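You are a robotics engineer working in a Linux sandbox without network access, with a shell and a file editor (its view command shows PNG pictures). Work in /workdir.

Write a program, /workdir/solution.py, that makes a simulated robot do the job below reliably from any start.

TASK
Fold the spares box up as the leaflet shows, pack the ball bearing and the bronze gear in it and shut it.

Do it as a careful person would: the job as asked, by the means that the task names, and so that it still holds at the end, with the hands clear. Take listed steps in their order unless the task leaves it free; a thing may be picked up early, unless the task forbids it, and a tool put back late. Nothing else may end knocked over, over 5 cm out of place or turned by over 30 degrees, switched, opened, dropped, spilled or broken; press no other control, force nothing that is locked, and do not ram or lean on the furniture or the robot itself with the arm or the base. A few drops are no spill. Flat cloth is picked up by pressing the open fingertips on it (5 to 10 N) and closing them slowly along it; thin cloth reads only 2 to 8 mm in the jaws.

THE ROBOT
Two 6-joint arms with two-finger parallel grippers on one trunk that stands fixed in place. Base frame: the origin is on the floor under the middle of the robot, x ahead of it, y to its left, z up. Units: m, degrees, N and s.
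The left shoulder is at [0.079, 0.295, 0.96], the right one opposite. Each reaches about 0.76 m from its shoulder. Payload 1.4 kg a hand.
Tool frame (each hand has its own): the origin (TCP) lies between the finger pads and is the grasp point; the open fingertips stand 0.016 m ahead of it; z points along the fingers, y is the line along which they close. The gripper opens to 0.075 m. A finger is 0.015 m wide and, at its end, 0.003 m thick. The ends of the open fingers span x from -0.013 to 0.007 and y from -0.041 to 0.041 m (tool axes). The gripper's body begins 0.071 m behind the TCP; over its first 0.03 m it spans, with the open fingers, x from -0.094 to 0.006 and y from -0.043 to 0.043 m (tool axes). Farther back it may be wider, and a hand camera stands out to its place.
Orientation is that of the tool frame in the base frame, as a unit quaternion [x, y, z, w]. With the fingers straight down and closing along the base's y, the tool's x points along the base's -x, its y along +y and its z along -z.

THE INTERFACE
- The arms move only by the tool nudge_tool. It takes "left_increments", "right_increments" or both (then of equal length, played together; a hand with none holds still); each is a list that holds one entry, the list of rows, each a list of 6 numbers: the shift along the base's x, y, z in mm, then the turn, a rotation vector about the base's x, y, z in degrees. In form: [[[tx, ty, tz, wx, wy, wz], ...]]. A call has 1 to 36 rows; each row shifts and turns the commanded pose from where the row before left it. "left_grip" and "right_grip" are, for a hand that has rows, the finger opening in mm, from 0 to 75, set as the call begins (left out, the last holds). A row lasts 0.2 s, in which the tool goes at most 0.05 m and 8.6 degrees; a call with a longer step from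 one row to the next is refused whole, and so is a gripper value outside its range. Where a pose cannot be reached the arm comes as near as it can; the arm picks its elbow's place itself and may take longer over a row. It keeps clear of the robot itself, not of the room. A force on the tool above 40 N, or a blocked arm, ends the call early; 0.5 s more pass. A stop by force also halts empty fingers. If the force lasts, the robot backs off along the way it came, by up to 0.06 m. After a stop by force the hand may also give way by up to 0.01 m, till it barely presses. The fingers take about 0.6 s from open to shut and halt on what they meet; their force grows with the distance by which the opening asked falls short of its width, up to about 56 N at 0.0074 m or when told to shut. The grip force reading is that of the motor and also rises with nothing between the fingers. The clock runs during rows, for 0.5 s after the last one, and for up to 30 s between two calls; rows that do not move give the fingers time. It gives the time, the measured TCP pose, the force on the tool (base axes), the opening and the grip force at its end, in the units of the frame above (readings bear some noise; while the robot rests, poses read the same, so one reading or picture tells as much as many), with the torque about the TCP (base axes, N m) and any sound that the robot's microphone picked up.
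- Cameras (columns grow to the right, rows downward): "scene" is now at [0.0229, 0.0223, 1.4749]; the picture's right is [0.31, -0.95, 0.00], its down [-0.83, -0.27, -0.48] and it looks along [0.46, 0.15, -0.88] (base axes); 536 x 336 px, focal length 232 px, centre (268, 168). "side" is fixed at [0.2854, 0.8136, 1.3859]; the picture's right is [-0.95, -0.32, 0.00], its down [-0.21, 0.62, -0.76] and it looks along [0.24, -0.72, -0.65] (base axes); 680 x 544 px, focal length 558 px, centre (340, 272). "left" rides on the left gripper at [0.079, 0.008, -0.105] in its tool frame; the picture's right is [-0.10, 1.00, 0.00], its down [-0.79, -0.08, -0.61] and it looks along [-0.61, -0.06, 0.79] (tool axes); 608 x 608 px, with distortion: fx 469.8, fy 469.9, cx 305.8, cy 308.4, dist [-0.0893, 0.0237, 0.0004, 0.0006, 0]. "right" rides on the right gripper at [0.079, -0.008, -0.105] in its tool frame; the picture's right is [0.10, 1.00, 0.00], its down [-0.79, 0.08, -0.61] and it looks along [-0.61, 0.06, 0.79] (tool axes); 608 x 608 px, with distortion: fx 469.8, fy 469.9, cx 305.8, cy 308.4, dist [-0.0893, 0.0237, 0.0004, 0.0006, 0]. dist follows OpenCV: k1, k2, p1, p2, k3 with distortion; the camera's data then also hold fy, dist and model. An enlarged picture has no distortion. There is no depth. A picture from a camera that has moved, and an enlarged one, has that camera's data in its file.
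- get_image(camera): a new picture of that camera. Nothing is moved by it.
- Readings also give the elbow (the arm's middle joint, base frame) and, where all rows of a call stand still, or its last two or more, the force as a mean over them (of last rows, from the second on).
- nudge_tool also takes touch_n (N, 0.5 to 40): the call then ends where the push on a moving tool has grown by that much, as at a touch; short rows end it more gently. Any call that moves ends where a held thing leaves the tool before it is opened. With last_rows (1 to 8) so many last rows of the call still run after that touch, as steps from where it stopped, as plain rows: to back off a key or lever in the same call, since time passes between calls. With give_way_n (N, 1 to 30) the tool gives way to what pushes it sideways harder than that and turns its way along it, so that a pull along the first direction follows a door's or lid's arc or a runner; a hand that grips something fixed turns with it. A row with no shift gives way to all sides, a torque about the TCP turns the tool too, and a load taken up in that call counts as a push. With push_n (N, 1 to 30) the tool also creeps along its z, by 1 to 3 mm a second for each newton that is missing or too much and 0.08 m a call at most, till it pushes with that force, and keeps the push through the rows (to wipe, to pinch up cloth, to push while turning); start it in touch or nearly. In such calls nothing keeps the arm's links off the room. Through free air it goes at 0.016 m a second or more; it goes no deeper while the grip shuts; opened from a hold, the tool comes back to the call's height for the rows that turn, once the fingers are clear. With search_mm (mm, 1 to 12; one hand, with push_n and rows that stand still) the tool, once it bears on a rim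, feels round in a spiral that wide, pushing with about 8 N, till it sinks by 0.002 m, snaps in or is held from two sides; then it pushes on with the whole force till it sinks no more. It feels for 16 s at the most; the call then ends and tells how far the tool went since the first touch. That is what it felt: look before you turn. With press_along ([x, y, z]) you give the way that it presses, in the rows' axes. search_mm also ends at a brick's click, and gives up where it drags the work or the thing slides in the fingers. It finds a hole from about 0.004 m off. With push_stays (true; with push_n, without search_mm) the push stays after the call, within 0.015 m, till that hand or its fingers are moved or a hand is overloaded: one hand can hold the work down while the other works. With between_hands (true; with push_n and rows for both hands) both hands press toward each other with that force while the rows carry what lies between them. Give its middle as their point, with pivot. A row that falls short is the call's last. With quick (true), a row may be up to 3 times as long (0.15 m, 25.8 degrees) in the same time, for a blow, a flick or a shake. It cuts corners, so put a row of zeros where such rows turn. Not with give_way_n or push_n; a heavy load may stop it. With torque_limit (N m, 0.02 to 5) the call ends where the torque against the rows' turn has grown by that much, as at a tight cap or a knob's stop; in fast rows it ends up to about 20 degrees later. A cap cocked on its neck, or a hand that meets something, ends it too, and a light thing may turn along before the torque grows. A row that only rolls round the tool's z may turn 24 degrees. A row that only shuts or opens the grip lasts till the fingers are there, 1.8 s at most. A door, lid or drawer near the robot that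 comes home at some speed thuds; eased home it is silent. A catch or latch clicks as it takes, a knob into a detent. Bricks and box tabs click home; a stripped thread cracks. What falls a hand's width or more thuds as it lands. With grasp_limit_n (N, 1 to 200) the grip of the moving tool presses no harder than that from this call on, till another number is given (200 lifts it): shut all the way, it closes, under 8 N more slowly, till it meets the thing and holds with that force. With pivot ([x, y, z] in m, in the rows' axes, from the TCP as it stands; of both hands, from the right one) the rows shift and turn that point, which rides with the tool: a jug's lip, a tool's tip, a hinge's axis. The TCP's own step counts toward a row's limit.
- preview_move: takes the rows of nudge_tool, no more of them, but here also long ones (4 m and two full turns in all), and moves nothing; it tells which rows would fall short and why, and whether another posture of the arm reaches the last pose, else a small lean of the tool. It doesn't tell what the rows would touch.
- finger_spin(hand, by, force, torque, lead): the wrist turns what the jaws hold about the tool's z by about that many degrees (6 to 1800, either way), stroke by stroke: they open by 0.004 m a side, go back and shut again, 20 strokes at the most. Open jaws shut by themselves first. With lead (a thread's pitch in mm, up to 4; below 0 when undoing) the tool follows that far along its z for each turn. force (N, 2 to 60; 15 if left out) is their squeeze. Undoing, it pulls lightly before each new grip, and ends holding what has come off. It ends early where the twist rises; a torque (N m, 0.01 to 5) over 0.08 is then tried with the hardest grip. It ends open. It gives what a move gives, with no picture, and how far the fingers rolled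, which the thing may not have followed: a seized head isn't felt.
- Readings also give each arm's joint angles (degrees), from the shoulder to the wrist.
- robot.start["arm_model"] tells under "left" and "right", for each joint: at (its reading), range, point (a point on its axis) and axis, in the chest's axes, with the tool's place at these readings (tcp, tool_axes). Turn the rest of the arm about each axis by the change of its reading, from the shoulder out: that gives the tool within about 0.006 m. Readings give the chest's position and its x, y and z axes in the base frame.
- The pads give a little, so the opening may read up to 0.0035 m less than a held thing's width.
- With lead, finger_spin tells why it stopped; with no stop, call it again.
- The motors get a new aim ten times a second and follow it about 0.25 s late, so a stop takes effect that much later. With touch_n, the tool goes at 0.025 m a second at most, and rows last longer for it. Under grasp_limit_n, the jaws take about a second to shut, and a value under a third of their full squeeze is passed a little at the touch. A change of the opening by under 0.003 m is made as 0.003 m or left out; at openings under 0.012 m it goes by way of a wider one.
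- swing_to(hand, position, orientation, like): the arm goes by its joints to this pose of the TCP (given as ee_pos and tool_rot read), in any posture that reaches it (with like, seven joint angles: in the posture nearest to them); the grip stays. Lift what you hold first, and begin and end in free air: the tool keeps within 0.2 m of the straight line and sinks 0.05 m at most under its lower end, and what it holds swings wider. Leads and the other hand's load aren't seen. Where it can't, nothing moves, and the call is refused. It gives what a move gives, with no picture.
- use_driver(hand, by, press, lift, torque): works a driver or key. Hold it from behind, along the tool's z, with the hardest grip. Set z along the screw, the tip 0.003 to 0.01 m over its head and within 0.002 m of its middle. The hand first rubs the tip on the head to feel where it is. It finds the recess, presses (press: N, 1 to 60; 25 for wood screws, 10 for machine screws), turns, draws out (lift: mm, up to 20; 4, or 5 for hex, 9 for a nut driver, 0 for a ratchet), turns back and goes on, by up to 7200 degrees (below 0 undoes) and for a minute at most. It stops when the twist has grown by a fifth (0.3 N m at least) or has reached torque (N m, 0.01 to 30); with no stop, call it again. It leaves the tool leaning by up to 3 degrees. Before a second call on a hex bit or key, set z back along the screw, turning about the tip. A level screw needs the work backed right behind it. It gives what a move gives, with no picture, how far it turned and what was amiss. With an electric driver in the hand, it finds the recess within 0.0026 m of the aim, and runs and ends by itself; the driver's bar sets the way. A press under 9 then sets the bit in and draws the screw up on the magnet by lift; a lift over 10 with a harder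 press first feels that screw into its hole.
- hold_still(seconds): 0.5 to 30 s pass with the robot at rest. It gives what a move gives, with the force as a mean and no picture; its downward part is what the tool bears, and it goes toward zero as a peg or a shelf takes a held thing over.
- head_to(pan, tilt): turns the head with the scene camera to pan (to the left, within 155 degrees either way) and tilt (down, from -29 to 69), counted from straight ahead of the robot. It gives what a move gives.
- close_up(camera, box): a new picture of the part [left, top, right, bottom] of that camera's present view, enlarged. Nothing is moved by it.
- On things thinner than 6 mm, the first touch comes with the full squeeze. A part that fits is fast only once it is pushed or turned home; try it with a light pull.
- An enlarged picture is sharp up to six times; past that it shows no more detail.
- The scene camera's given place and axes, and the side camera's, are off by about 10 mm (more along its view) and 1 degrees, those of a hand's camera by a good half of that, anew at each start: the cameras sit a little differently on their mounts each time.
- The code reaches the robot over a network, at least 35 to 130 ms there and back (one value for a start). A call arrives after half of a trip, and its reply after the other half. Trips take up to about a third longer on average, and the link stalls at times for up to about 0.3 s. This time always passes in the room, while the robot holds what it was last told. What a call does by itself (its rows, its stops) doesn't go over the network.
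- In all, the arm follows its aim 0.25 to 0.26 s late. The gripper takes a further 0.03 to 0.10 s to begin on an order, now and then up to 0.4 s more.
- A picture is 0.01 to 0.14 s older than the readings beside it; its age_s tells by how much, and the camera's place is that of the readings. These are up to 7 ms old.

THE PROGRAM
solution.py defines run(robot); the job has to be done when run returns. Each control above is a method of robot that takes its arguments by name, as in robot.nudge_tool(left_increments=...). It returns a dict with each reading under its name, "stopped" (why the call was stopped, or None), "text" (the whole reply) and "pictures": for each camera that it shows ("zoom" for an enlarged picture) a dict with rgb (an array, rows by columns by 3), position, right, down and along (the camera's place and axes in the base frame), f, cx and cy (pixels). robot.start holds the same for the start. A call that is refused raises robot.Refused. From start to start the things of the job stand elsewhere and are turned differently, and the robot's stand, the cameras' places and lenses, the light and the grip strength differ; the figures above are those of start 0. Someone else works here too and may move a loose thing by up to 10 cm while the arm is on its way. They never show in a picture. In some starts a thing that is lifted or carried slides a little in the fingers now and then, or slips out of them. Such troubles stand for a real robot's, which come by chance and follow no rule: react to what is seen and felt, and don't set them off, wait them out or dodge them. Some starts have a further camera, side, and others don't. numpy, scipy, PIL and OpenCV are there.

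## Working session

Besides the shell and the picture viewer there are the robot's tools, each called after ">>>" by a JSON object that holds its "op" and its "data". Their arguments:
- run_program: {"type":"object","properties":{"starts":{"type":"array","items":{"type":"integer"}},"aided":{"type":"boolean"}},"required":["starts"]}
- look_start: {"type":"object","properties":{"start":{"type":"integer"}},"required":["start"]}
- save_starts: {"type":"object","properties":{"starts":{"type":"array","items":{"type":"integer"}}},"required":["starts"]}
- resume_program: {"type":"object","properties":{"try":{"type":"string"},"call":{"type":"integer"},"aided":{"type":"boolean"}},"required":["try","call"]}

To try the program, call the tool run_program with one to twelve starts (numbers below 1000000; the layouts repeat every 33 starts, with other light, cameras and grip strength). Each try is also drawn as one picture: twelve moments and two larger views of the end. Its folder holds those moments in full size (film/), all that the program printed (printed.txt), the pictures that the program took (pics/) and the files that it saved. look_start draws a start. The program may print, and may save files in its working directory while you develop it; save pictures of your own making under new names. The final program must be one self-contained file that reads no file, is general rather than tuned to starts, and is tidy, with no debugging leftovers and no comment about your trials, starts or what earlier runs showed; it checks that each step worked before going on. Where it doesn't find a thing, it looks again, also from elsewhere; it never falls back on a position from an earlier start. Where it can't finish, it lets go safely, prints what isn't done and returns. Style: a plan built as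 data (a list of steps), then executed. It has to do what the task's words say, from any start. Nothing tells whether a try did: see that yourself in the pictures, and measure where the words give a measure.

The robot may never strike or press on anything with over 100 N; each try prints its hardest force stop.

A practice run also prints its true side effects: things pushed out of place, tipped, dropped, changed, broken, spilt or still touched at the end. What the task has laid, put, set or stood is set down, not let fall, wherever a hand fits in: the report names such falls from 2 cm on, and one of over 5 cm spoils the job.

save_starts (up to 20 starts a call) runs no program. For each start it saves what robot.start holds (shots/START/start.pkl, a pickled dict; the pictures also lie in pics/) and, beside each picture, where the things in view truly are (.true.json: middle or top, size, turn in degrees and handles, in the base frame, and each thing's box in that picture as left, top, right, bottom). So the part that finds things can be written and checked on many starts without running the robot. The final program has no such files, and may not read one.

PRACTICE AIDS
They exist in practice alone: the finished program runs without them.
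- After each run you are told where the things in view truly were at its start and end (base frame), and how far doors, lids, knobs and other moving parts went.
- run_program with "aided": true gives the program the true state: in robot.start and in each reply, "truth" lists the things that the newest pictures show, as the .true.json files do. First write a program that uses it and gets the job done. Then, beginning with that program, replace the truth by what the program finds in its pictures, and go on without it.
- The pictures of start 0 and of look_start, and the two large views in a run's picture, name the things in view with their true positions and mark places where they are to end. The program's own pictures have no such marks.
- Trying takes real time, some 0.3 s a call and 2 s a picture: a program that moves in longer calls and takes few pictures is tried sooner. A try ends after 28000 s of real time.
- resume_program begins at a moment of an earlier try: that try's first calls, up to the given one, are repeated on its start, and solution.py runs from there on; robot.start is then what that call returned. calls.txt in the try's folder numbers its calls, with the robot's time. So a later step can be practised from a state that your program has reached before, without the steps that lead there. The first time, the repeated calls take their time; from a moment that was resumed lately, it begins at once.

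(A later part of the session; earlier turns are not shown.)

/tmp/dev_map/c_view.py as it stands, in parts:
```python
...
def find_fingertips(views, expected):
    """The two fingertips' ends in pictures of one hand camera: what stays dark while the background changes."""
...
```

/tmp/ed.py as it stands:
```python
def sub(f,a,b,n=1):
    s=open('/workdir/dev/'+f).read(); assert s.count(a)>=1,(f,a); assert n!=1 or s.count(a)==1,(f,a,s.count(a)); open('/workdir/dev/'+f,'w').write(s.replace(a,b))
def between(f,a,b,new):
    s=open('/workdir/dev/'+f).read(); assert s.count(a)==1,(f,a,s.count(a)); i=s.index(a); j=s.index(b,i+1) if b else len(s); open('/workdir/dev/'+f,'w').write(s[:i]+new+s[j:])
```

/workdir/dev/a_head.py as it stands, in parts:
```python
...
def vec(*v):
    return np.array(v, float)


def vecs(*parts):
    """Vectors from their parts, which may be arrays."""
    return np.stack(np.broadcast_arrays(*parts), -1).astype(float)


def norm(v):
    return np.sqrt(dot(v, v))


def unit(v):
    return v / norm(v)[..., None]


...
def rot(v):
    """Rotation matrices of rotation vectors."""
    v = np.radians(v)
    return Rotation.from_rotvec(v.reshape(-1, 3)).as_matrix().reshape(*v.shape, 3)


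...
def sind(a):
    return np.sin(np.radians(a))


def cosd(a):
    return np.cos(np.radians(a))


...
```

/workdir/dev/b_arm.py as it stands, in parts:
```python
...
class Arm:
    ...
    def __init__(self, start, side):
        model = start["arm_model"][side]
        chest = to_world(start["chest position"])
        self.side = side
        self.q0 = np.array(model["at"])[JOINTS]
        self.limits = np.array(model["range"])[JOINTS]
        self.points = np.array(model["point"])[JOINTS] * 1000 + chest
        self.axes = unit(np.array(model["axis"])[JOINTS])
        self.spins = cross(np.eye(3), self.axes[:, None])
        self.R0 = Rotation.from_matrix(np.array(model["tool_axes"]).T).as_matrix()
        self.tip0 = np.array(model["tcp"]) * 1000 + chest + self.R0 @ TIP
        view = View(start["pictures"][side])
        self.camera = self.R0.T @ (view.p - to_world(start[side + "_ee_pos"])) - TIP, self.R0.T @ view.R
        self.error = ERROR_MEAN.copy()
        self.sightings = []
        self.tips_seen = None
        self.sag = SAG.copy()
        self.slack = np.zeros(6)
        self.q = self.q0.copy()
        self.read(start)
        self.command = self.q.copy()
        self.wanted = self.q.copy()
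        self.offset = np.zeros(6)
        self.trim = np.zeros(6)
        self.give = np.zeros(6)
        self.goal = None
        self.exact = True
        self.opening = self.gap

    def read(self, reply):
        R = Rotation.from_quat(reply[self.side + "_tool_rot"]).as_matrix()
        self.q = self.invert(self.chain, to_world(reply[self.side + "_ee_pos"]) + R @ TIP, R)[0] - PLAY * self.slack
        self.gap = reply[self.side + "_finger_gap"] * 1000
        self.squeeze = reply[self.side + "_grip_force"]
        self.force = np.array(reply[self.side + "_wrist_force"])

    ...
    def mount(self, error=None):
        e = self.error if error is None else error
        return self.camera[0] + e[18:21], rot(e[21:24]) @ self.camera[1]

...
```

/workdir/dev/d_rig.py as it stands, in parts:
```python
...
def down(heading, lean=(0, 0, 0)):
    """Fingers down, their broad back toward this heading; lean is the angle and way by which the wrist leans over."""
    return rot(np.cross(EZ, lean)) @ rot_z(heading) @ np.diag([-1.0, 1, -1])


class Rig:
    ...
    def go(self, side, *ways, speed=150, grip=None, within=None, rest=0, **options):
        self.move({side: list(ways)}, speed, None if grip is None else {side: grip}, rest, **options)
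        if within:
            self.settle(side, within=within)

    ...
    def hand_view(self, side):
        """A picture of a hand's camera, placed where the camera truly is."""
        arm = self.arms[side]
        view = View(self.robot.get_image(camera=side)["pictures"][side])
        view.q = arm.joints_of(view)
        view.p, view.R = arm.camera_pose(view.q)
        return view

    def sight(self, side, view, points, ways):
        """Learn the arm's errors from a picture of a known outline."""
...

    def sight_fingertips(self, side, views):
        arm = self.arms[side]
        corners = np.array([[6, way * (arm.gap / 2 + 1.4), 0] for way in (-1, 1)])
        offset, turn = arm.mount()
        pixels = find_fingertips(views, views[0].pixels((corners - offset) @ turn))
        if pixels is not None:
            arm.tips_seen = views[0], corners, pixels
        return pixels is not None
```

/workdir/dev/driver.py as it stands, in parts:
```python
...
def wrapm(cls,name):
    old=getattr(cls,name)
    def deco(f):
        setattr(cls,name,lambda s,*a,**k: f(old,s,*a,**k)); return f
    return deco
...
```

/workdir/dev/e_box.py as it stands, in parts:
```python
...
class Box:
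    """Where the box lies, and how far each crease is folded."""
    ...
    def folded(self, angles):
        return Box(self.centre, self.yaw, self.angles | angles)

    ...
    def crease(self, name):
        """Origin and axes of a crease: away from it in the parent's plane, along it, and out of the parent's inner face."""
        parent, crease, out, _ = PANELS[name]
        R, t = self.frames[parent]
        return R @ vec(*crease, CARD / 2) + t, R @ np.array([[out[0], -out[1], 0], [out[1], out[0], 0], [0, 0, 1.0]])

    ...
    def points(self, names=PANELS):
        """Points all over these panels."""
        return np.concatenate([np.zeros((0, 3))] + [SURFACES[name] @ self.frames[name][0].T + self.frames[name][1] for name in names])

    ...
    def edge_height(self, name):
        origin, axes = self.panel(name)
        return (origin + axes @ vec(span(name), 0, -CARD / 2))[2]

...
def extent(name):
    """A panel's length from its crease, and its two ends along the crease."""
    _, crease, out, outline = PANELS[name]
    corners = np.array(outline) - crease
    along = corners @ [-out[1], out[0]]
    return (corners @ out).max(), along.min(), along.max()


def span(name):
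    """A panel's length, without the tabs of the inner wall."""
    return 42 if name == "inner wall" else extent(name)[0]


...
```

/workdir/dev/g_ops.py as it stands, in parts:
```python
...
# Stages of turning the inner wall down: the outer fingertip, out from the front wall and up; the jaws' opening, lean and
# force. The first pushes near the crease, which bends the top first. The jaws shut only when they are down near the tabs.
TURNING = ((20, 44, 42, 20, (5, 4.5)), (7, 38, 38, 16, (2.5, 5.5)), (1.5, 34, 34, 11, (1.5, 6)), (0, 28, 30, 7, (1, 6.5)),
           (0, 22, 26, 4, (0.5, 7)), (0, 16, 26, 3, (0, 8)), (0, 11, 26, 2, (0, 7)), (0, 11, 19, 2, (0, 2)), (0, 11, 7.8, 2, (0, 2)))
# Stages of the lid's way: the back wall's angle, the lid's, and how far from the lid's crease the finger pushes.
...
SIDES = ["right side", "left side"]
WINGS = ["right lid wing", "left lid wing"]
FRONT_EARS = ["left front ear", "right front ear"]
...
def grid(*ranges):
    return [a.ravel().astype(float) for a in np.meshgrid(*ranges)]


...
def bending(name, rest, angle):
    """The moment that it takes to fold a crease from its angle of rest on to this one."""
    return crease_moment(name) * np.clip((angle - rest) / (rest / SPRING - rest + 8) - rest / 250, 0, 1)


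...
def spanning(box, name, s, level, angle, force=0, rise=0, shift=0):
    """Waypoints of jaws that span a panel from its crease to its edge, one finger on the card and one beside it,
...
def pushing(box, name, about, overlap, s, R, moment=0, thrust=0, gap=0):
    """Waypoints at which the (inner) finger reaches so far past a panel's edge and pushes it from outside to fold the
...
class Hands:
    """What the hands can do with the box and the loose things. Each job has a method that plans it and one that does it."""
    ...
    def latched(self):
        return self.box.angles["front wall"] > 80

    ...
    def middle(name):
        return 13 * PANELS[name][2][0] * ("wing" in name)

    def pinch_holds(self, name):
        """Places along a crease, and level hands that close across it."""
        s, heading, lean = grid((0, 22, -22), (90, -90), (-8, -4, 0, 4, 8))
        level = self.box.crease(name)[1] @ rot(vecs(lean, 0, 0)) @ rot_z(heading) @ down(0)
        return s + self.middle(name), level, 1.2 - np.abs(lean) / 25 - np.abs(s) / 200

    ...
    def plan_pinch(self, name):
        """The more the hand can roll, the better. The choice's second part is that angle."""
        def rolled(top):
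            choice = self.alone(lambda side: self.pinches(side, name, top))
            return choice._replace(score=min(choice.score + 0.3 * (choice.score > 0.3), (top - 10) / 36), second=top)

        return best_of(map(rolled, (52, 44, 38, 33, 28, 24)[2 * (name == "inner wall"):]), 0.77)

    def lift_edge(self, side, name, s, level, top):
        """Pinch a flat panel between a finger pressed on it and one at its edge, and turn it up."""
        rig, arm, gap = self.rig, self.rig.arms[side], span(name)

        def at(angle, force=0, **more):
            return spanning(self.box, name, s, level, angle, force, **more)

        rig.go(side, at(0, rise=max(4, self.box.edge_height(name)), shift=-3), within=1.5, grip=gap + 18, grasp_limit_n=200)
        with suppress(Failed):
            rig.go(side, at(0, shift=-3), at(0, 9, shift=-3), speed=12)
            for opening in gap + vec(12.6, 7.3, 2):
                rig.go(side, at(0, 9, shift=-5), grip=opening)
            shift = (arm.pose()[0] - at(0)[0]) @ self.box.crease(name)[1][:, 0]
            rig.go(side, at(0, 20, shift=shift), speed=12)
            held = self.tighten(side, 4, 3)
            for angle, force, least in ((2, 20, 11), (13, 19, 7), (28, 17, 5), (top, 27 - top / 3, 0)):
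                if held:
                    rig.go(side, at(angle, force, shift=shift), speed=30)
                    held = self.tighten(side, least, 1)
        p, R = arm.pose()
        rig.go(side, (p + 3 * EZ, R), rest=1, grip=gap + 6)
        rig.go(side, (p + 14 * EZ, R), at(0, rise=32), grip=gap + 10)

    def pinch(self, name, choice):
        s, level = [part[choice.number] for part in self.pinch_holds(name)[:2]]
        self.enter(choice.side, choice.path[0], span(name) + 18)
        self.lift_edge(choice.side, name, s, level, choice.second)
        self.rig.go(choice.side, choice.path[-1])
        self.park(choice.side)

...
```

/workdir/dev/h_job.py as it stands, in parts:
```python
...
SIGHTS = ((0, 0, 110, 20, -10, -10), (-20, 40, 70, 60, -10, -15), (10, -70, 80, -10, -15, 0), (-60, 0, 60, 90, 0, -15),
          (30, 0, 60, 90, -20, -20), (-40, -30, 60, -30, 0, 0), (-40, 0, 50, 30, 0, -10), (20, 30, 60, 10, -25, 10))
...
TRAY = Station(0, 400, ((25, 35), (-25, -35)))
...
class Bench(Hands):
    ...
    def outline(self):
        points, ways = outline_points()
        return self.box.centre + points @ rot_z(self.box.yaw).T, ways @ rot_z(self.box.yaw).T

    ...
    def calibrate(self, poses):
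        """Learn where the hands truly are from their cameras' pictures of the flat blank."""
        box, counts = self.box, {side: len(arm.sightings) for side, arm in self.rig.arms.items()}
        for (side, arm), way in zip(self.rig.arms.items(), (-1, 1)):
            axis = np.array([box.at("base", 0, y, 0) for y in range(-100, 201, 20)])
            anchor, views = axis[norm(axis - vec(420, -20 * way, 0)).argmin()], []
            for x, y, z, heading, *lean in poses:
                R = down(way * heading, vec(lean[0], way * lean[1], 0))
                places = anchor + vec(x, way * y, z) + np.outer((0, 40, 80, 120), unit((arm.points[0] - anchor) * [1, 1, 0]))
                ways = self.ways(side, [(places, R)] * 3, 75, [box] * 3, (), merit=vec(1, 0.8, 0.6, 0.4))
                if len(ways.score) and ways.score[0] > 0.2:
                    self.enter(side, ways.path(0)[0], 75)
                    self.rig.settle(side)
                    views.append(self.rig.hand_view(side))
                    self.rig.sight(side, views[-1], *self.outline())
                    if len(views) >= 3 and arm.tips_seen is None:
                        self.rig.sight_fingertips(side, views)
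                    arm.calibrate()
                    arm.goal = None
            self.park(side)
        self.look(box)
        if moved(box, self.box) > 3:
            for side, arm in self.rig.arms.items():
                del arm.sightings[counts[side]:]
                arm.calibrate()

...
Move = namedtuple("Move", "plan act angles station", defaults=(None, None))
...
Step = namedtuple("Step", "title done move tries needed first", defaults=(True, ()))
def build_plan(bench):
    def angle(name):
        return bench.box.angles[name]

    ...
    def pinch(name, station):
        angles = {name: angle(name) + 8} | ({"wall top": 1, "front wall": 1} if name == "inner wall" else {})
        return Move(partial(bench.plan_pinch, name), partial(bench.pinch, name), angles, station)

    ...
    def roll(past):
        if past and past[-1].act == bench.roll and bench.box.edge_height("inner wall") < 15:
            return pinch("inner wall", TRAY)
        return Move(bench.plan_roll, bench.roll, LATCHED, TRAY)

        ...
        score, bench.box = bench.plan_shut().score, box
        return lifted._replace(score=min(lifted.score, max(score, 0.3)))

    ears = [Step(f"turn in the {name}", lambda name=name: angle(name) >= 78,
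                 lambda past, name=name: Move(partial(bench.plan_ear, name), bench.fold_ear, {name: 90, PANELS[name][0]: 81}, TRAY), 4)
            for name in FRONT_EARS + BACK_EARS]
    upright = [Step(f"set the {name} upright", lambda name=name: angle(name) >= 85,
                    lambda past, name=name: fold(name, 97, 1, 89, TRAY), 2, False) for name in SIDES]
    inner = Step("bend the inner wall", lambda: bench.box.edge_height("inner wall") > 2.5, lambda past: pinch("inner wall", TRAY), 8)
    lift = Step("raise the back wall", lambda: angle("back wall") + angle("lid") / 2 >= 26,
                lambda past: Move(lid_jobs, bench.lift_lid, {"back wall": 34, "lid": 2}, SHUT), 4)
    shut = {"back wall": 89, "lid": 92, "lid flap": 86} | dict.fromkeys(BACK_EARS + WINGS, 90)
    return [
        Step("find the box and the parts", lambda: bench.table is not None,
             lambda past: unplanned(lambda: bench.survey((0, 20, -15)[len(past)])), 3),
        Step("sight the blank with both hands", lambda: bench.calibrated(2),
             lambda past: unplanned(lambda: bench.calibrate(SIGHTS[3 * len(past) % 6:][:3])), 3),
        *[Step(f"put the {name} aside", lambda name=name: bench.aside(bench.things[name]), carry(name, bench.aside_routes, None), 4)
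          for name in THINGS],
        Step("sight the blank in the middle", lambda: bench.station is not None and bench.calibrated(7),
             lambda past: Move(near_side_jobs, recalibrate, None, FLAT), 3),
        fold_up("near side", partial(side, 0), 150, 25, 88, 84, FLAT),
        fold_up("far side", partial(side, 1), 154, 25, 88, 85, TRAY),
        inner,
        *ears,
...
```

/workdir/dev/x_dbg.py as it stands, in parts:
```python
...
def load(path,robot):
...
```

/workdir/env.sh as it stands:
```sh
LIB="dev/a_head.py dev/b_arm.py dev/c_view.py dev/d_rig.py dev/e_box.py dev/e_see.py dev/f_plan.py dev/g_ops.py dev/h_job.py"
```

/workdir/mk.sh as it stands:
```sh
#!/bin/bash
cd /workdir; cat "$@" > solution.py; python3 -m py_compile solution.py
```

```bash
cd /workdir; grep -n "span(" dev/e_see.py dev/f_plan.py dev/h_job.py dev/e_box.py; cat > /tmp/e.py <<'EOF'
exec(open('/workdir/ed.py').read())
sub('e_box.py','''    """A panel's length, without the tabs of the inner wall."""
    return 42 if name == "inner wall" else extent(name)[0]''','''    """How far a panel's free edge is from its crease. The wall top's is that of the inner wall, between the tabs."""
    return {"inner wall": 42, "wall top": 48.7}.get(name, extent(name)[0])''')
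sub('g_ops.py','''        s, heading, lean = grid((0, 22, -22), (90, -90), (-8, -4, 0, 4, 8))
        level = self.box.crease(name)[1] @ rot(vecs(lean, 0, 0))''','''        s, heading, lean = grid((0, 8, -8) if name == "wall top" else (0, 22, -22), (90, -90), (-8, -4, 0, 4, 8))
        level = self.box.crease(name)[1] @ rot(vecs(lean, 0, 0))''')
sub('g_ops.py','''(52, 44, 38, 33, 28, 24)[2 * (name == "inner wall"):]), 0.77)''','''(52, 44, 38, 33, 28, 24)), 0.77)''')
sub('g_ops.py','''        """Pinch a flat panel between a finger pressed on it and one at its edge, and turn it up."""
        rig, arm, gap = self.rig, self.rig.arms[side], span(name)
''','''        """Pinch a flat panel between a finger pressed behind its crease and one at its edge, and turn it up.
        The finger keeps well off the narrow wall top, for the crease that gives first stays the softer one."""
        rig, arm, margin = self.rig, self.rig.arms[side], 3.5 * (name == "wall top")
        gap = span(name) + margin
''')
sub('g_ops.py','''            return spanning(self.box, name, s, level, angle, force, **more)

        rig.go(side, at(0, rise''','''            return spanning(self.box, name, s, level, angle, force, rise, shift - margin / 2)

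        rig.go(side, at(0, rise''')
sub('g_ops.py','''        def at(angle, force=0, **more):''','''        def at(angle, force=0, rise=0, shift=0):''')
sub('g_ops.py','''TURNING = ((20, 44, 42, 20, (5, 4.5)), (7, 38, 38, 16, (2.5, 5.5)), (1.5, 34, 34, 11, (1.5, 6)), (0, 28, 30, 7, (1, 6.5)),
           (0, 22, 26, 4, (0.5, 7)),''','''TURNING = ((20, 44, 42, 20, (4, 4)), (7, 38, 38, 16, (2.5, 5.5)), (1.5, 34, 35, 11, (1.5, 7.5)), (0, 28, 32, 7, (1, 8)),
           (0, 22, 28, 4, (0.5, 8)),''')
sub('g_ops.py','''force. The first pushes near the crease, which bends the top first. The jaws shut only when they are down near the tabs.''','''force. The jaws shut only when they are down near the tabs.''')
sub('h_job.py','''        angles = {name: angle(name) + 8} | ({"wall top": 1, "front wall": 1} if name == "inner wall" else {})
        return Move(partial(bench.plan_pinch, name), partial(bench.pinch, name), angles, station)''','''        return Move(partial(bench.plan_pinch, name), partial(bench.pinch, name), {name: angle(name) + 8}, station)''')
sub('h_job.py','''            return pinch("inner wall", TRAY)
        return Move(bench.plan_roll''','''            return pinch("wall top", TRAY)
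        return Move(bench.plan_roll''')
sub('h_job.py','''    inner = Step("bend the inner wall", lambda: bench.box.edge_height("inner wall") > 2.5, lambda past: pinch("inner wall", TRAY), 8)
''','''    top = Step("bend the wall top", lambda: bench.box.edge_height("wall top") > 12, lambda past: pinch("wall top", TRAY), 5, False)
''')
sub('h_job.py','''        inner,
''','''        top,
''')
sub('h_job.py','''anchor, views = axis[norm(axis - vec(420, -20 * way, 0)).argmin()], []''','''anchor = axis[norm(axis - vec(420, -20 * way, 0)).argmin()]''')
sub('h_job.py','''np.outer((0, 40, 80, 120), unit((arm.points[0] - anchor) * [1, 1, 0]))''','''np.outer(range(0, 161, 40), unit((arm.points[0] - anchor) * [1, 1, 0]))''')
sub('h_job.py','''merit=vec(1, 0.8, 0.6, 0.4))''','''merit=vec(1, 0.8, 0.6, 0.4, 0.3))''')
sub('h_job.py','''                    views.append(self.rig.hand_view(side))
                    self.rig.sight(side, views[-1], *self.outline())
                    if len(views) >= 3 and arm.tips_seen is None:
                        self.rig.sight_fingertips(side, views)
''','''                    view = self.rig.hand_view(side)
                    self.rig.sight(side, view, *self.outline())
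                    if arm.tips_seen is None:
                        self.rig.sight_fingertips(side, view)
''')
sub('d_rig.py','''    def sight_fingertips(self, side, views):
        arm = self.arms[side]
        corners = np.array([[6, way * (arm.gap / 2 + 1.4), 0] for way in (-1, 1)])
        offset, turn = arm.mount()
        pixels = find_fingertips(views, views[0].pixels((corners - offset) @ turn))
        if pixels is not None:
            arm.tips_seen = views[0], corners, pixels
        return pixels is not None
''','''    def sight_fingertips(self, side, view):
        """Find the open fingers' tips, once their camera has shown them against three backgrounds."""
        arm = self.arms[side]
        arm.views.append(view)
        corners = np.array([[6, way * (arm.gap / 2 + 1.4), 0] for way in (-1, 1)])
        offset, turn = arm.mount()
        if len(arm.views) >= 3 and (pixels := find_fingertips(arm.views, view.pixels((corners - offset) @ turn))) is not None:
            arm.tips_seen, arm.views = (view, corners, pixels), []
''')
sub('b_arm.py','''        self.tips_seen = None
''','''        self.views, self.tips_seen = [], None
''')
sub('h_job.py','''bench.calibrate(SIGHTS[3 * len(past) % 6:][:3])), 3),''','''bench.calibrate(SIGHTS[3 * len(past) % 6:][:3])), 3, False),''')
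EOF
python3 /tmp/e.py; grep -n "def pixels" -A8 dev/c_view.py; grep -n "def least_angle" -A8 dev/e_see.py; cat fake.py | head -70; sed -n 30,126p dev/f_plan.py
```

```text
dev/e_box.py:77:        return (origin + axes @ vec(span(name), 0, -CARD / 2))[2]
dev/e_box.py:104:def span(name):
15:    def pixels(self, X):
16-        """Pixels of points in the camera's frame."""
17-        depth = np.maximum(X[..., 2], 1)
18-        x, y = X[..., 0] / depth, X[..., 1] / depth
19-        k1, k2, p1, p2, _ = self.dist
20-        r = np.minimum(x * x + y * y, 1.5)
21-        g = 1 + k1 * r + k2 * r * r
22-        x, y = x * g + 2 * p1 * x * y + p2 * (r + 2 * x * x), y * g + p1 * (r + 2 * y * y) + 2 * p2 * x * y
23-        return np.stack([x, y], -1) * self.f + self.centre
80:def least_angle(box, name):
81-    """A panel cannot be bent back into the table."""
82-    parent = PANELS[name][0]
83-    return 0 if parent == "base" else max(least_angle(box, parent) - box.angles[parent], -60 if "ear" in name else -25)
84-
85-
86-class Likeness:
87-    """Fits a box to an overhead picture. Creases of which it shows nothing stay as they are expected to be, and none
88-    is taken to be folded much farther than it was to be at the most."""
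"""planning-only dry run: python3 fake.py start..."""
import os,sys; os.environ['OMP_NUM_THREADS']='1'; os.environ['OPENBLAS_NUM_THREADS']='1'
exec(open('/workdir/off.py').read())
import json
def log(*a): print(*a,flush=True)
class Fake:
    n=0; clock=0; T={}
    Refused=KeyError
    def __init__(s,n): s.start=pickle.load(open(f'/workdir/shots/{n}/start.pkl','rb'))
def send(s,commands,grips=None,**o):
    for side,g in (grips or {}).items(): s.arms[side].opening=g; s.arms[side].gap=g if g else 53 if s.holding else 0; s.arms[side].squeeze=10
    for side,c in commands.items(): a=s.arms[side]; a.command=c[-1]; a.q=a.wanted.copy()
    s.robot.n+=1; s.robot.clock+=0.5+0.2*len(c)
Rig.send=send; Rig.holding=False; Rig.settle=lambda *a,**k:None; Rig.hand_view=lambda *a:None
def wait(s,t): s.robot.clock+=t
Rig.wait=wait
def survey(s,pan):
    import glob
    T=[t for f in glob.glob(f'/workdir/shots/{N}/pics/*.true.json') for t in (lambda j: j if isinstance(j,list) else j['things'])(json.load(open(f)))]
    c,yaw=truth_flat(T); s.box=Box(c,yaw); T={t['name']:t for t in T}
    s.things={n:to_world(T[n]['centre'])*[1,1,0] for n in THINGS if n in T}
    for n in THINGS: s.things.setdefault(n,vec(400+100*len(s.things),-380,0))
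    v=View(s.rig.robot.start['pictures']['scene']); s.table=Table.__new__(Table)
    tp=[t for k,t in T.items() if 'table' in k or 'bench' in k]
    s.table.front=FRONT.get(N,280); s.table.end=-480; cells=Table.LOW+10*np.stack(np.indices((100,140,50)),-1); x,y,z=np.moveaxis(cells,-1,0)
    filled=(x<175)&(z<145)|(x>800)|(y<-480)
    s.table.distances=10*(ndimage.distance_transform_edt(~filled)-0.5); s.park()
    log('START',N,s.box.centre,'%.0f'%yaw,s.things)
FRONT={}
Bench.survey=survey
def look(s,e): s.box=e
Bench.look=look; Bench.find_things=lambda s:None; Bench.locate_head=lambda s:True
def calibrate(s,poses):
    for a in s.rig.arms.values(): a.sightings+=[0]*len(poses); a.tips_seen=(1,)
Bench.calibrate=calibrate; Bench.sees=lambda s,name,*a: s.things[name]
_take=Bench.take
def take(s,name,sees,c):
    s.rig.holding=True; _take(s,name,sees,c); s.rig.holding=False; p,R,_=c.path[-2]; s.things[name]=(p+R@PAD)*[1,1,0]
Bench.take=take
_slide=Bench.slide
def slide(s,c): _slide(s,c)
def look(s,e):
    for n,p in s.things.items():
        if s.inside(p,70): s.things[n]=e.centre+rot_z(e.yaw-s.box.yaw)@(p-s.box.centre)
    s.box=e
Bench.look=look
_roll=Bench.roll
def roll(s,c): _roll(s,c); s.rig.clicks=2
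Bench.roll=roll
def fn_name(f):
    a=''
    while hasattr(f,'func'): a=' '.join(SHORT.get(x,str(x)) for x in f.args if isinstance(x,(str,int,float))); f=f.func
    return f.__name__+' '+a
_att=Bench.attempt
def attempt(s,act,*a):
    c=a[-1]
    if c.side and fn_name(act)[:3]!='act': print('%s:%.2f%s'%(fn_name(act).strip().replace(' ','_')[:12],c.score,c.side[0].upper()),end=' ',flush=True)
    _att(s,act,*a)
Bench.attempt=attempt
_bp=Bench.best_place
def best_place(s,st,plan):
    t=time.time(); r=_bp(s,st,plan); print('\n [place %.2f (%.0f %.0f %.0f) %.0fs]'%(r[0],*r[1].centre[:2],r[1].yaw,time.time()-t),end=' '); return r
Bench.best_place=best_place
def dry(n):
    global N,B; N=n; t=time.time(); B=Bench(Rig(Fake(N)))
    for step in build_plan(B):
        if not execute(B,step) and step.needed: print('\nNOT DONE',step.title,B.box.centre,B.box.yaw,B.things); break
    print('\nsim %.0f s, calls %d, cpu %.0f'%(B.rig.robot.clock,B.rig.robot.n,time.time()-t))
if __name__=='__main__':
    for n in sys.argv[1:]: dry(int(n))
    """For each pose, how near the fingers and the gripper's body come to these points."""
    X = inverse(R).astype(np.float32) @ points.T.astype(np.float32) - turned(inverse(R), p).astype(np.float32)[..., None]
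    x, y, h = X[:, 0], np.abs(X[:, 1]), -X[:, 2]
    body = np.maximum(np.maximum(np.abs(x + 45) - 53, y - 44), np.abs(h - 98) - 27)
    y -= gap / 2
    near = (x < FIN_FRONT + 12) & (y > -12) & (y < 20 + h / 3) & (h > -12) & (h < 83)
    x, y, h, fingers = x[near], y[near], h[near], np.full_like(body, 12)
    fingers[near] = np.max([x - FIN_FRONT, 0.74 * (np.interp(h, FIN_HEIGHT, FIN_EDGE) - x),
                            y - np.interp(h, FIN_HEIGHT, FIN_THICK), -y, -h, h - 71], 0)
    return fingers.min(1), body.min(1)


def rating(marks):
    return marks.min(0) + 0.1 * marks.mean(0) - 0.1


class Ways:
    """Possible paths of one hand, rated: 1 is ample room everywhere, below 0 won't do.

    A path begins and ends in free air. p, R and load run over the paths and their waypoints; gaps and boxes give
    the opening and the box's state at each waypoint; the fingers may touch the panels named in touched."""

    def __init__(self, arm, scene, p, R, load, gaps, boxes, touched, merit=1, keep=150):
        count, length = p.shape[:2]
        R, load = np.broadcast_to(R, (count, length, 3, 3)), np.broadcast_to(load, (count, length, 6))
        gaps, merit = np.broadcast_to(gaps, length), np.broadcast_to(merit, count)
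        on_table = np.where((load[..., 2] < -5) & (p[..., 2] < 12), p[..., 0], np.inf).min(1)
        merit = np.minimum(merit, (on_table - scene.table.front - 4) / 10)
        index = np.flatnonzero(merit > 0)
        index = index[arm.margin(arm.solve(p[index, length // 2], R[index, length // 2], 1)) > 0]
        q = arm.solve(p[index], R[index], 2)
        forced = q + arm.yielding(q, load[index])
        marks = [merit[index], (np.minimum(arm.margin(q), arm.margin(forced)).min(1) - 4) / 14,
                 (MOST_LAG - arm.lag(q, forced - q).max(1)) / 15]
        marks = np.minimum(marks + [np.full(len(q), 1.3)], 1.3)
        park = arm.solve(*PARKED[arm.side])
        postures = np.concatenate([park + np.c_[[0.4, 0.6, 0.8]] * (q[:, :1] - park), q,
                                   park + np.c_[[0.8, 0.6, 0.4]] * (q[:, -1:] - park)], 1)
        stages = [(k + 3, gaps[i], scene.obstacles(boxes[i], touched if 0 < k < length - 1 else ()))
                  for k in sorted(range(-3, length + 3), key=lambda k: abs(k - length / 2)) for i in [np.clip(k, 0, length - 1)]]
        order, best = np.argsort(-rating(marks)), np.zeros(0, int)
        for first in range(0, min(len(order), 1200), 200):
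            batch = order[first:first + 200]
            bar = np.clip(rating(marks[:, best[-1]]), -0.3, 0.9) if len(best) == keep else -0.3
            for k, gap, obstacles in stages:
                batch = batch[rating(marks[:, batch]) > bar]
                if len(batch):
                    marks[-1, batch] = np.minimum(marks[-1, batch], self.clearance(arm, scene, postures[batch, k], gap, obstacles))
            best = np.r_[best, batch]
            best = best[np.argsort(-rating(marks[:, best]))[:keep]]
            if len(best) == keep and rating(marks[:, best[-1]]) > 0.9:
                break
        self.side, self.index, self.score, self.marks = arm.side, index[best], rating(marks[:, best]), marks.T[best]
        self.p, self.R, self.load = p[self.index], R[self.index], load[self.index]
        self.balls = arm.balls(*arm.chain(np.concatenate([q[best], forced[best, 1:-1], postures[best][:, [1, 2, -3, -2]]], 1)), gaps.max())

    @staticmethod
    def clearance(arm, scene, q, gap, obstacles):
        p, R, axes, points = arm.true_chain(q)
        balls = arm.balls(p, R, axes, points)
        fingers = finger_points(gap)
        marks = [((balls[..., 2] - RADII).min(1) - 6) / 12, (scene.table.room(balls) - RADII).min(1) / 20,
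                 (p[:, 2] + (R[:, 2] @ fingers[fingers[:, 2] < -20].T).min(1) - 4) / 6]
        for points, finger_room in zip(obstacles, (2.5, -20)):
            if len(points):
                fingers, body = hand_distances(p, R, gap, points)
                rest = cKDTree(points).query(balls[:, 10:], distance_upper_bound=80)[0] - RADII[10:]
                marks += [(fingers - finger_room) / 6, (body - 4) / 10, (rest.min(1) - 8) / 15]
        return np.min(marks, 0)

    def path(self, i):
        return list(zip(self.p[i], self.R[i], self.load[i]))


def best_pair(holder, worker):
    """The best paths of a hand that holds still and one that works: their rating and their numbers."""
    best, length = (-9, 0, 0), holder.p.shape[1]
    still = holder.balls[:, [length - 2, 2 * length - 3]]
    rooms = cKDTree(still.reshape(-1, 3)).query(worker.balls, distance_upper_bound=175)[0] - WIDE_RADII
    owner, _, kind = np.nonzero(rooms < 105)
    balls = worker.balls[rooms < 105].astype(np.float32)
    for n, i in enumerate(np.argsort(np.arange(len(holder.score)) % 7, kind="stable")):
        if best[0] > 0.9 or n > 60:
            break
        if holder.score[i] <= best[0]:
            continue
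        rest = worker.score[owner] > best[0]
        own, others = still[i].reshape(-1, 3).astype(np.float32), balls[rest]
        squares = dot(own, own)[:, None] + np.einsum("ij,ij->i", others, others) - 2 * own @ others.T
        room = (np.sqrt(np.abs(squares)) - np.tile(WIDE_RADII, 2).astype(np.float32)[:, None]).min(0) - WIDE_RADII[kind[rest]]
        score = np.minimum(worker.score, holder.score[i])
        np.minimum.at(score, owner[rest][room < 35], (room[room < 35] - 8) / 20)
        if score.max() > best[0]:
            best = score.max(), i, score.argmax()
    return best
```

```bash
cd /workdir; . ./env.sh; cat off.py | head -30; (timeout 200 python3 fake.py 12 > /tmp/f12.txt 2>&1 &) ; cat > /tmp/w.py <<'EOF'
import os; os.environ['OMP_NUM_THREADS']='1'
exec(open('/workdir/off.py').read())
import inspect
print(inspect.getsource(load) if 0 else '')
class R: pass
d=pickle.load(open('/workdir/runs/093_start9/v0794.pkl','rb')); box=Box(*d[3])
name='right lid wing'; origin,axes=box.crease(name)
for hd,lean,az in ((58,24,120),(-14,24,90)):
    Rr=down(hd,lean*vec(cosd(az),sind(az),0))[None]
    start=22; top=160; bite=min(span(name)*sind(start)-1,16); s=Hands.middle(name)
    angles=[start,*np.linspace(start+16,top,2+int((top-start)/22))]
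    print(hd)
    for a in angles:
        b=box.folded({name:a}); m=0.85*bending(name,start,a)
        if a==start: over=pushing(b,name,name,bite,s,Rr)[1]
        th=m/span(name)/np.tan(np.radians(np.clip(a+12-over,20,90)))
        (p,_,l),o=pushing(b,name,name,np.interp(a,(55,95),(bite,13)),s,Rr,m,th[:,None])
        print('%.0f'%a,((p-origin)@axes).round(1),(l[:,:3]@axes).round(1),o.round(),'edge',(span(name)*vec(cosd(a),sind(a))).round(1))
EOF
python3 /tmp/w.py
```

```text
"""offline: load a saved rig for IK checks"""
import sys,os
os.chdir('/tmp')
src=''.join(open('/workdir/'+f).read() for f in open('/workdir/env.sh').read().split('"')[1].split())
exec(src)
class Dummy:
    start={'text':''}
def rig_of(path):
    return load('/workdir/runs/'+path+'.pkl',Dummy())[0]
def desc(path):
    p,R,_=path[len(path)//2]; z=-R[:,2]
    return 'hd%4.0f lean%3.0f az%4.0f'%(np.degrees(np.arctan2(-R[1,0],-R[0,0])),leaning(R),np.degrees(np.arctan2(z[1],z[0])))
exec(open('/workdir/dev/x_dbg.py').read())

58
22 [[38.2  8.4  1.6]] [[0. 0. 0.]] [0.] edge [33.7 13.6]
38 [[33.5  8.4 10.5]] [[-2.6  0.   1.2]] [0.] edge [28.7 22.4]
55 [[25.7  8.4 18.4]] [[-4.6  0.   2. ]] [0.] edge [20.7 30. ]
73 [[16.   8.4 23.5]] [[-4.6  0.   1.7]] [0.] edge [10.7 34.8]
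90 [[ 5.2  8.4 25.4]] [[-5.  -0.   0.3]] [0.] edge [-0.2 36.4]
108 [[-3.7  8.8 26.5]] [[-4.9  0.  -1.1]] [0.] edge [-11.1  34.7]
125 [[-12.8  10.4  24.1]] [[-4.3 -0.  -2.5]] [0.] edge [-21.   29.8]
143 [[-20.5  13.3  18.4]] [[-3.5  0.  -3.9]] [0.] edge [-28.9  22.1]
160 [[-25.1  15.9  11.4]] [[-2.5  0.  -5.3]] [0.] edge [-34.2  12.4]
-14
22 [[44.3 19.4  1.2]] [[0. 0. 0.]] [26.] edge [33.7 13.6]
38 [[39.6 19.4 10.2]] [[-5.3  0.  -0.8]] [26.] edge [28.7 22.4]
55 [[31.8 19.4 18.1]] [[-6.4  0.  -1. ]] [26.] edge [20.7 30. ]
73 [[22.2 19.5 23.2]] [[-5.  -0.  -0.8]] [25.] edge [10.7 34.8]
90 [[11.6 19.5 25.2]] [[-4.4 -0.  -0.8]] [25.] edge [-0.2 36.4]
108 [[-1.2 17.2 27.9]] [[-4.4 -0.  -1.1]] [9.] edge [-11.1  34.7]
125 [[-12.1  16.8  26.3]] [[-3.9  0.  -2.4]] [0.] edge [-21.   29.8]
143 [[-21.2  17.3  20.9]] [[-3.   0.  -3.4]] [0.] edge [-28.9  22.1]
160 [[-27.2  17.3  13.1]] [[-1.9 -0.  -4.2]] [0.] edge [-34.2  12.4]
```

```bash
cd /workdir; . ./env.sh; cat > dev/cfg.py <<'EOF'
FILM=('roll','shut','fold RW','fold LW','fold FLAP','lift'); LIMIT=2500; WATCH=('FW','TOP','IW','BW','LID','FLAP','RW','LW')
ROLLS=[]
@wrapm(Bench,'roll')
def _(old,s,c): ROLLS.append(1); old(s,c)
QUIT=lambda b: len(ROLLS)>=3 and not b.latched()
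EOF
./mk.sh $LIB dev/x_dbg.py dev/driver.py dev/cfg.py; sleep 45; cat /tmp/f12.txt; grep -n "past\[-1\].act == bench.roll" dev/h_job.py
```

```text
START 12 [424.7 -10.3   0. ] -168 {'ball bearing': array([ 323., -324.,    0.]), 'bronze gear': array([ 415., -341.,    0.])}
take_ball_be:1.33R take_bronze_:1.33R 
 [place 0.87 (415 70 192) 2s] slide:1.28L pinch_RS:0.89L pinch_RS:0.89L fold_RS_150_:0.87R 
 [place 1.17 (400 35 205) 0s] slide:1.28L pinch_LS:1.17L pinch_LS:1.17L fold_LS_154_:0.87L pinch_TOP:0.78L pinch_TOP:0.78L fold_ear:0.96L fold_ear:0.80L 
 [place 0.89 (400 -35 155) 1s] slide:1.28L fold_ear:0.89R 
 [place 1.08 (400 35 205) 2s] slide:1.28L fold_ear:1.08R fold_RS_97_1:1.02R fold_LS_97_1:0.90L roll:1.02L 
 [place 1.08 (482 140 155) 0s] slide:1.28L pinch_RW:1.08R pinch_RW:1.08R fold_RW_160_:1.02L pinch_LW:1.17R pinch_LW:1.17R fold_LW_160_:0.87R pinch_FLAP:0.94L pinch_FLAP:0.94L pinch_FLAP:0.94L fold_FLAP_11:1.18R 
 [place 1.00 (475 35 192) 33s] slide:1.25L lift_lid:1.00R take_ball_be:1.04R take_bronze_:0.85R shut:1.05R 
sim 1397 s, calls 567, cpu 66
291:        if past and past[-1].act == bench.roll and bench.box.edge_height("inner wall") < 15:
```

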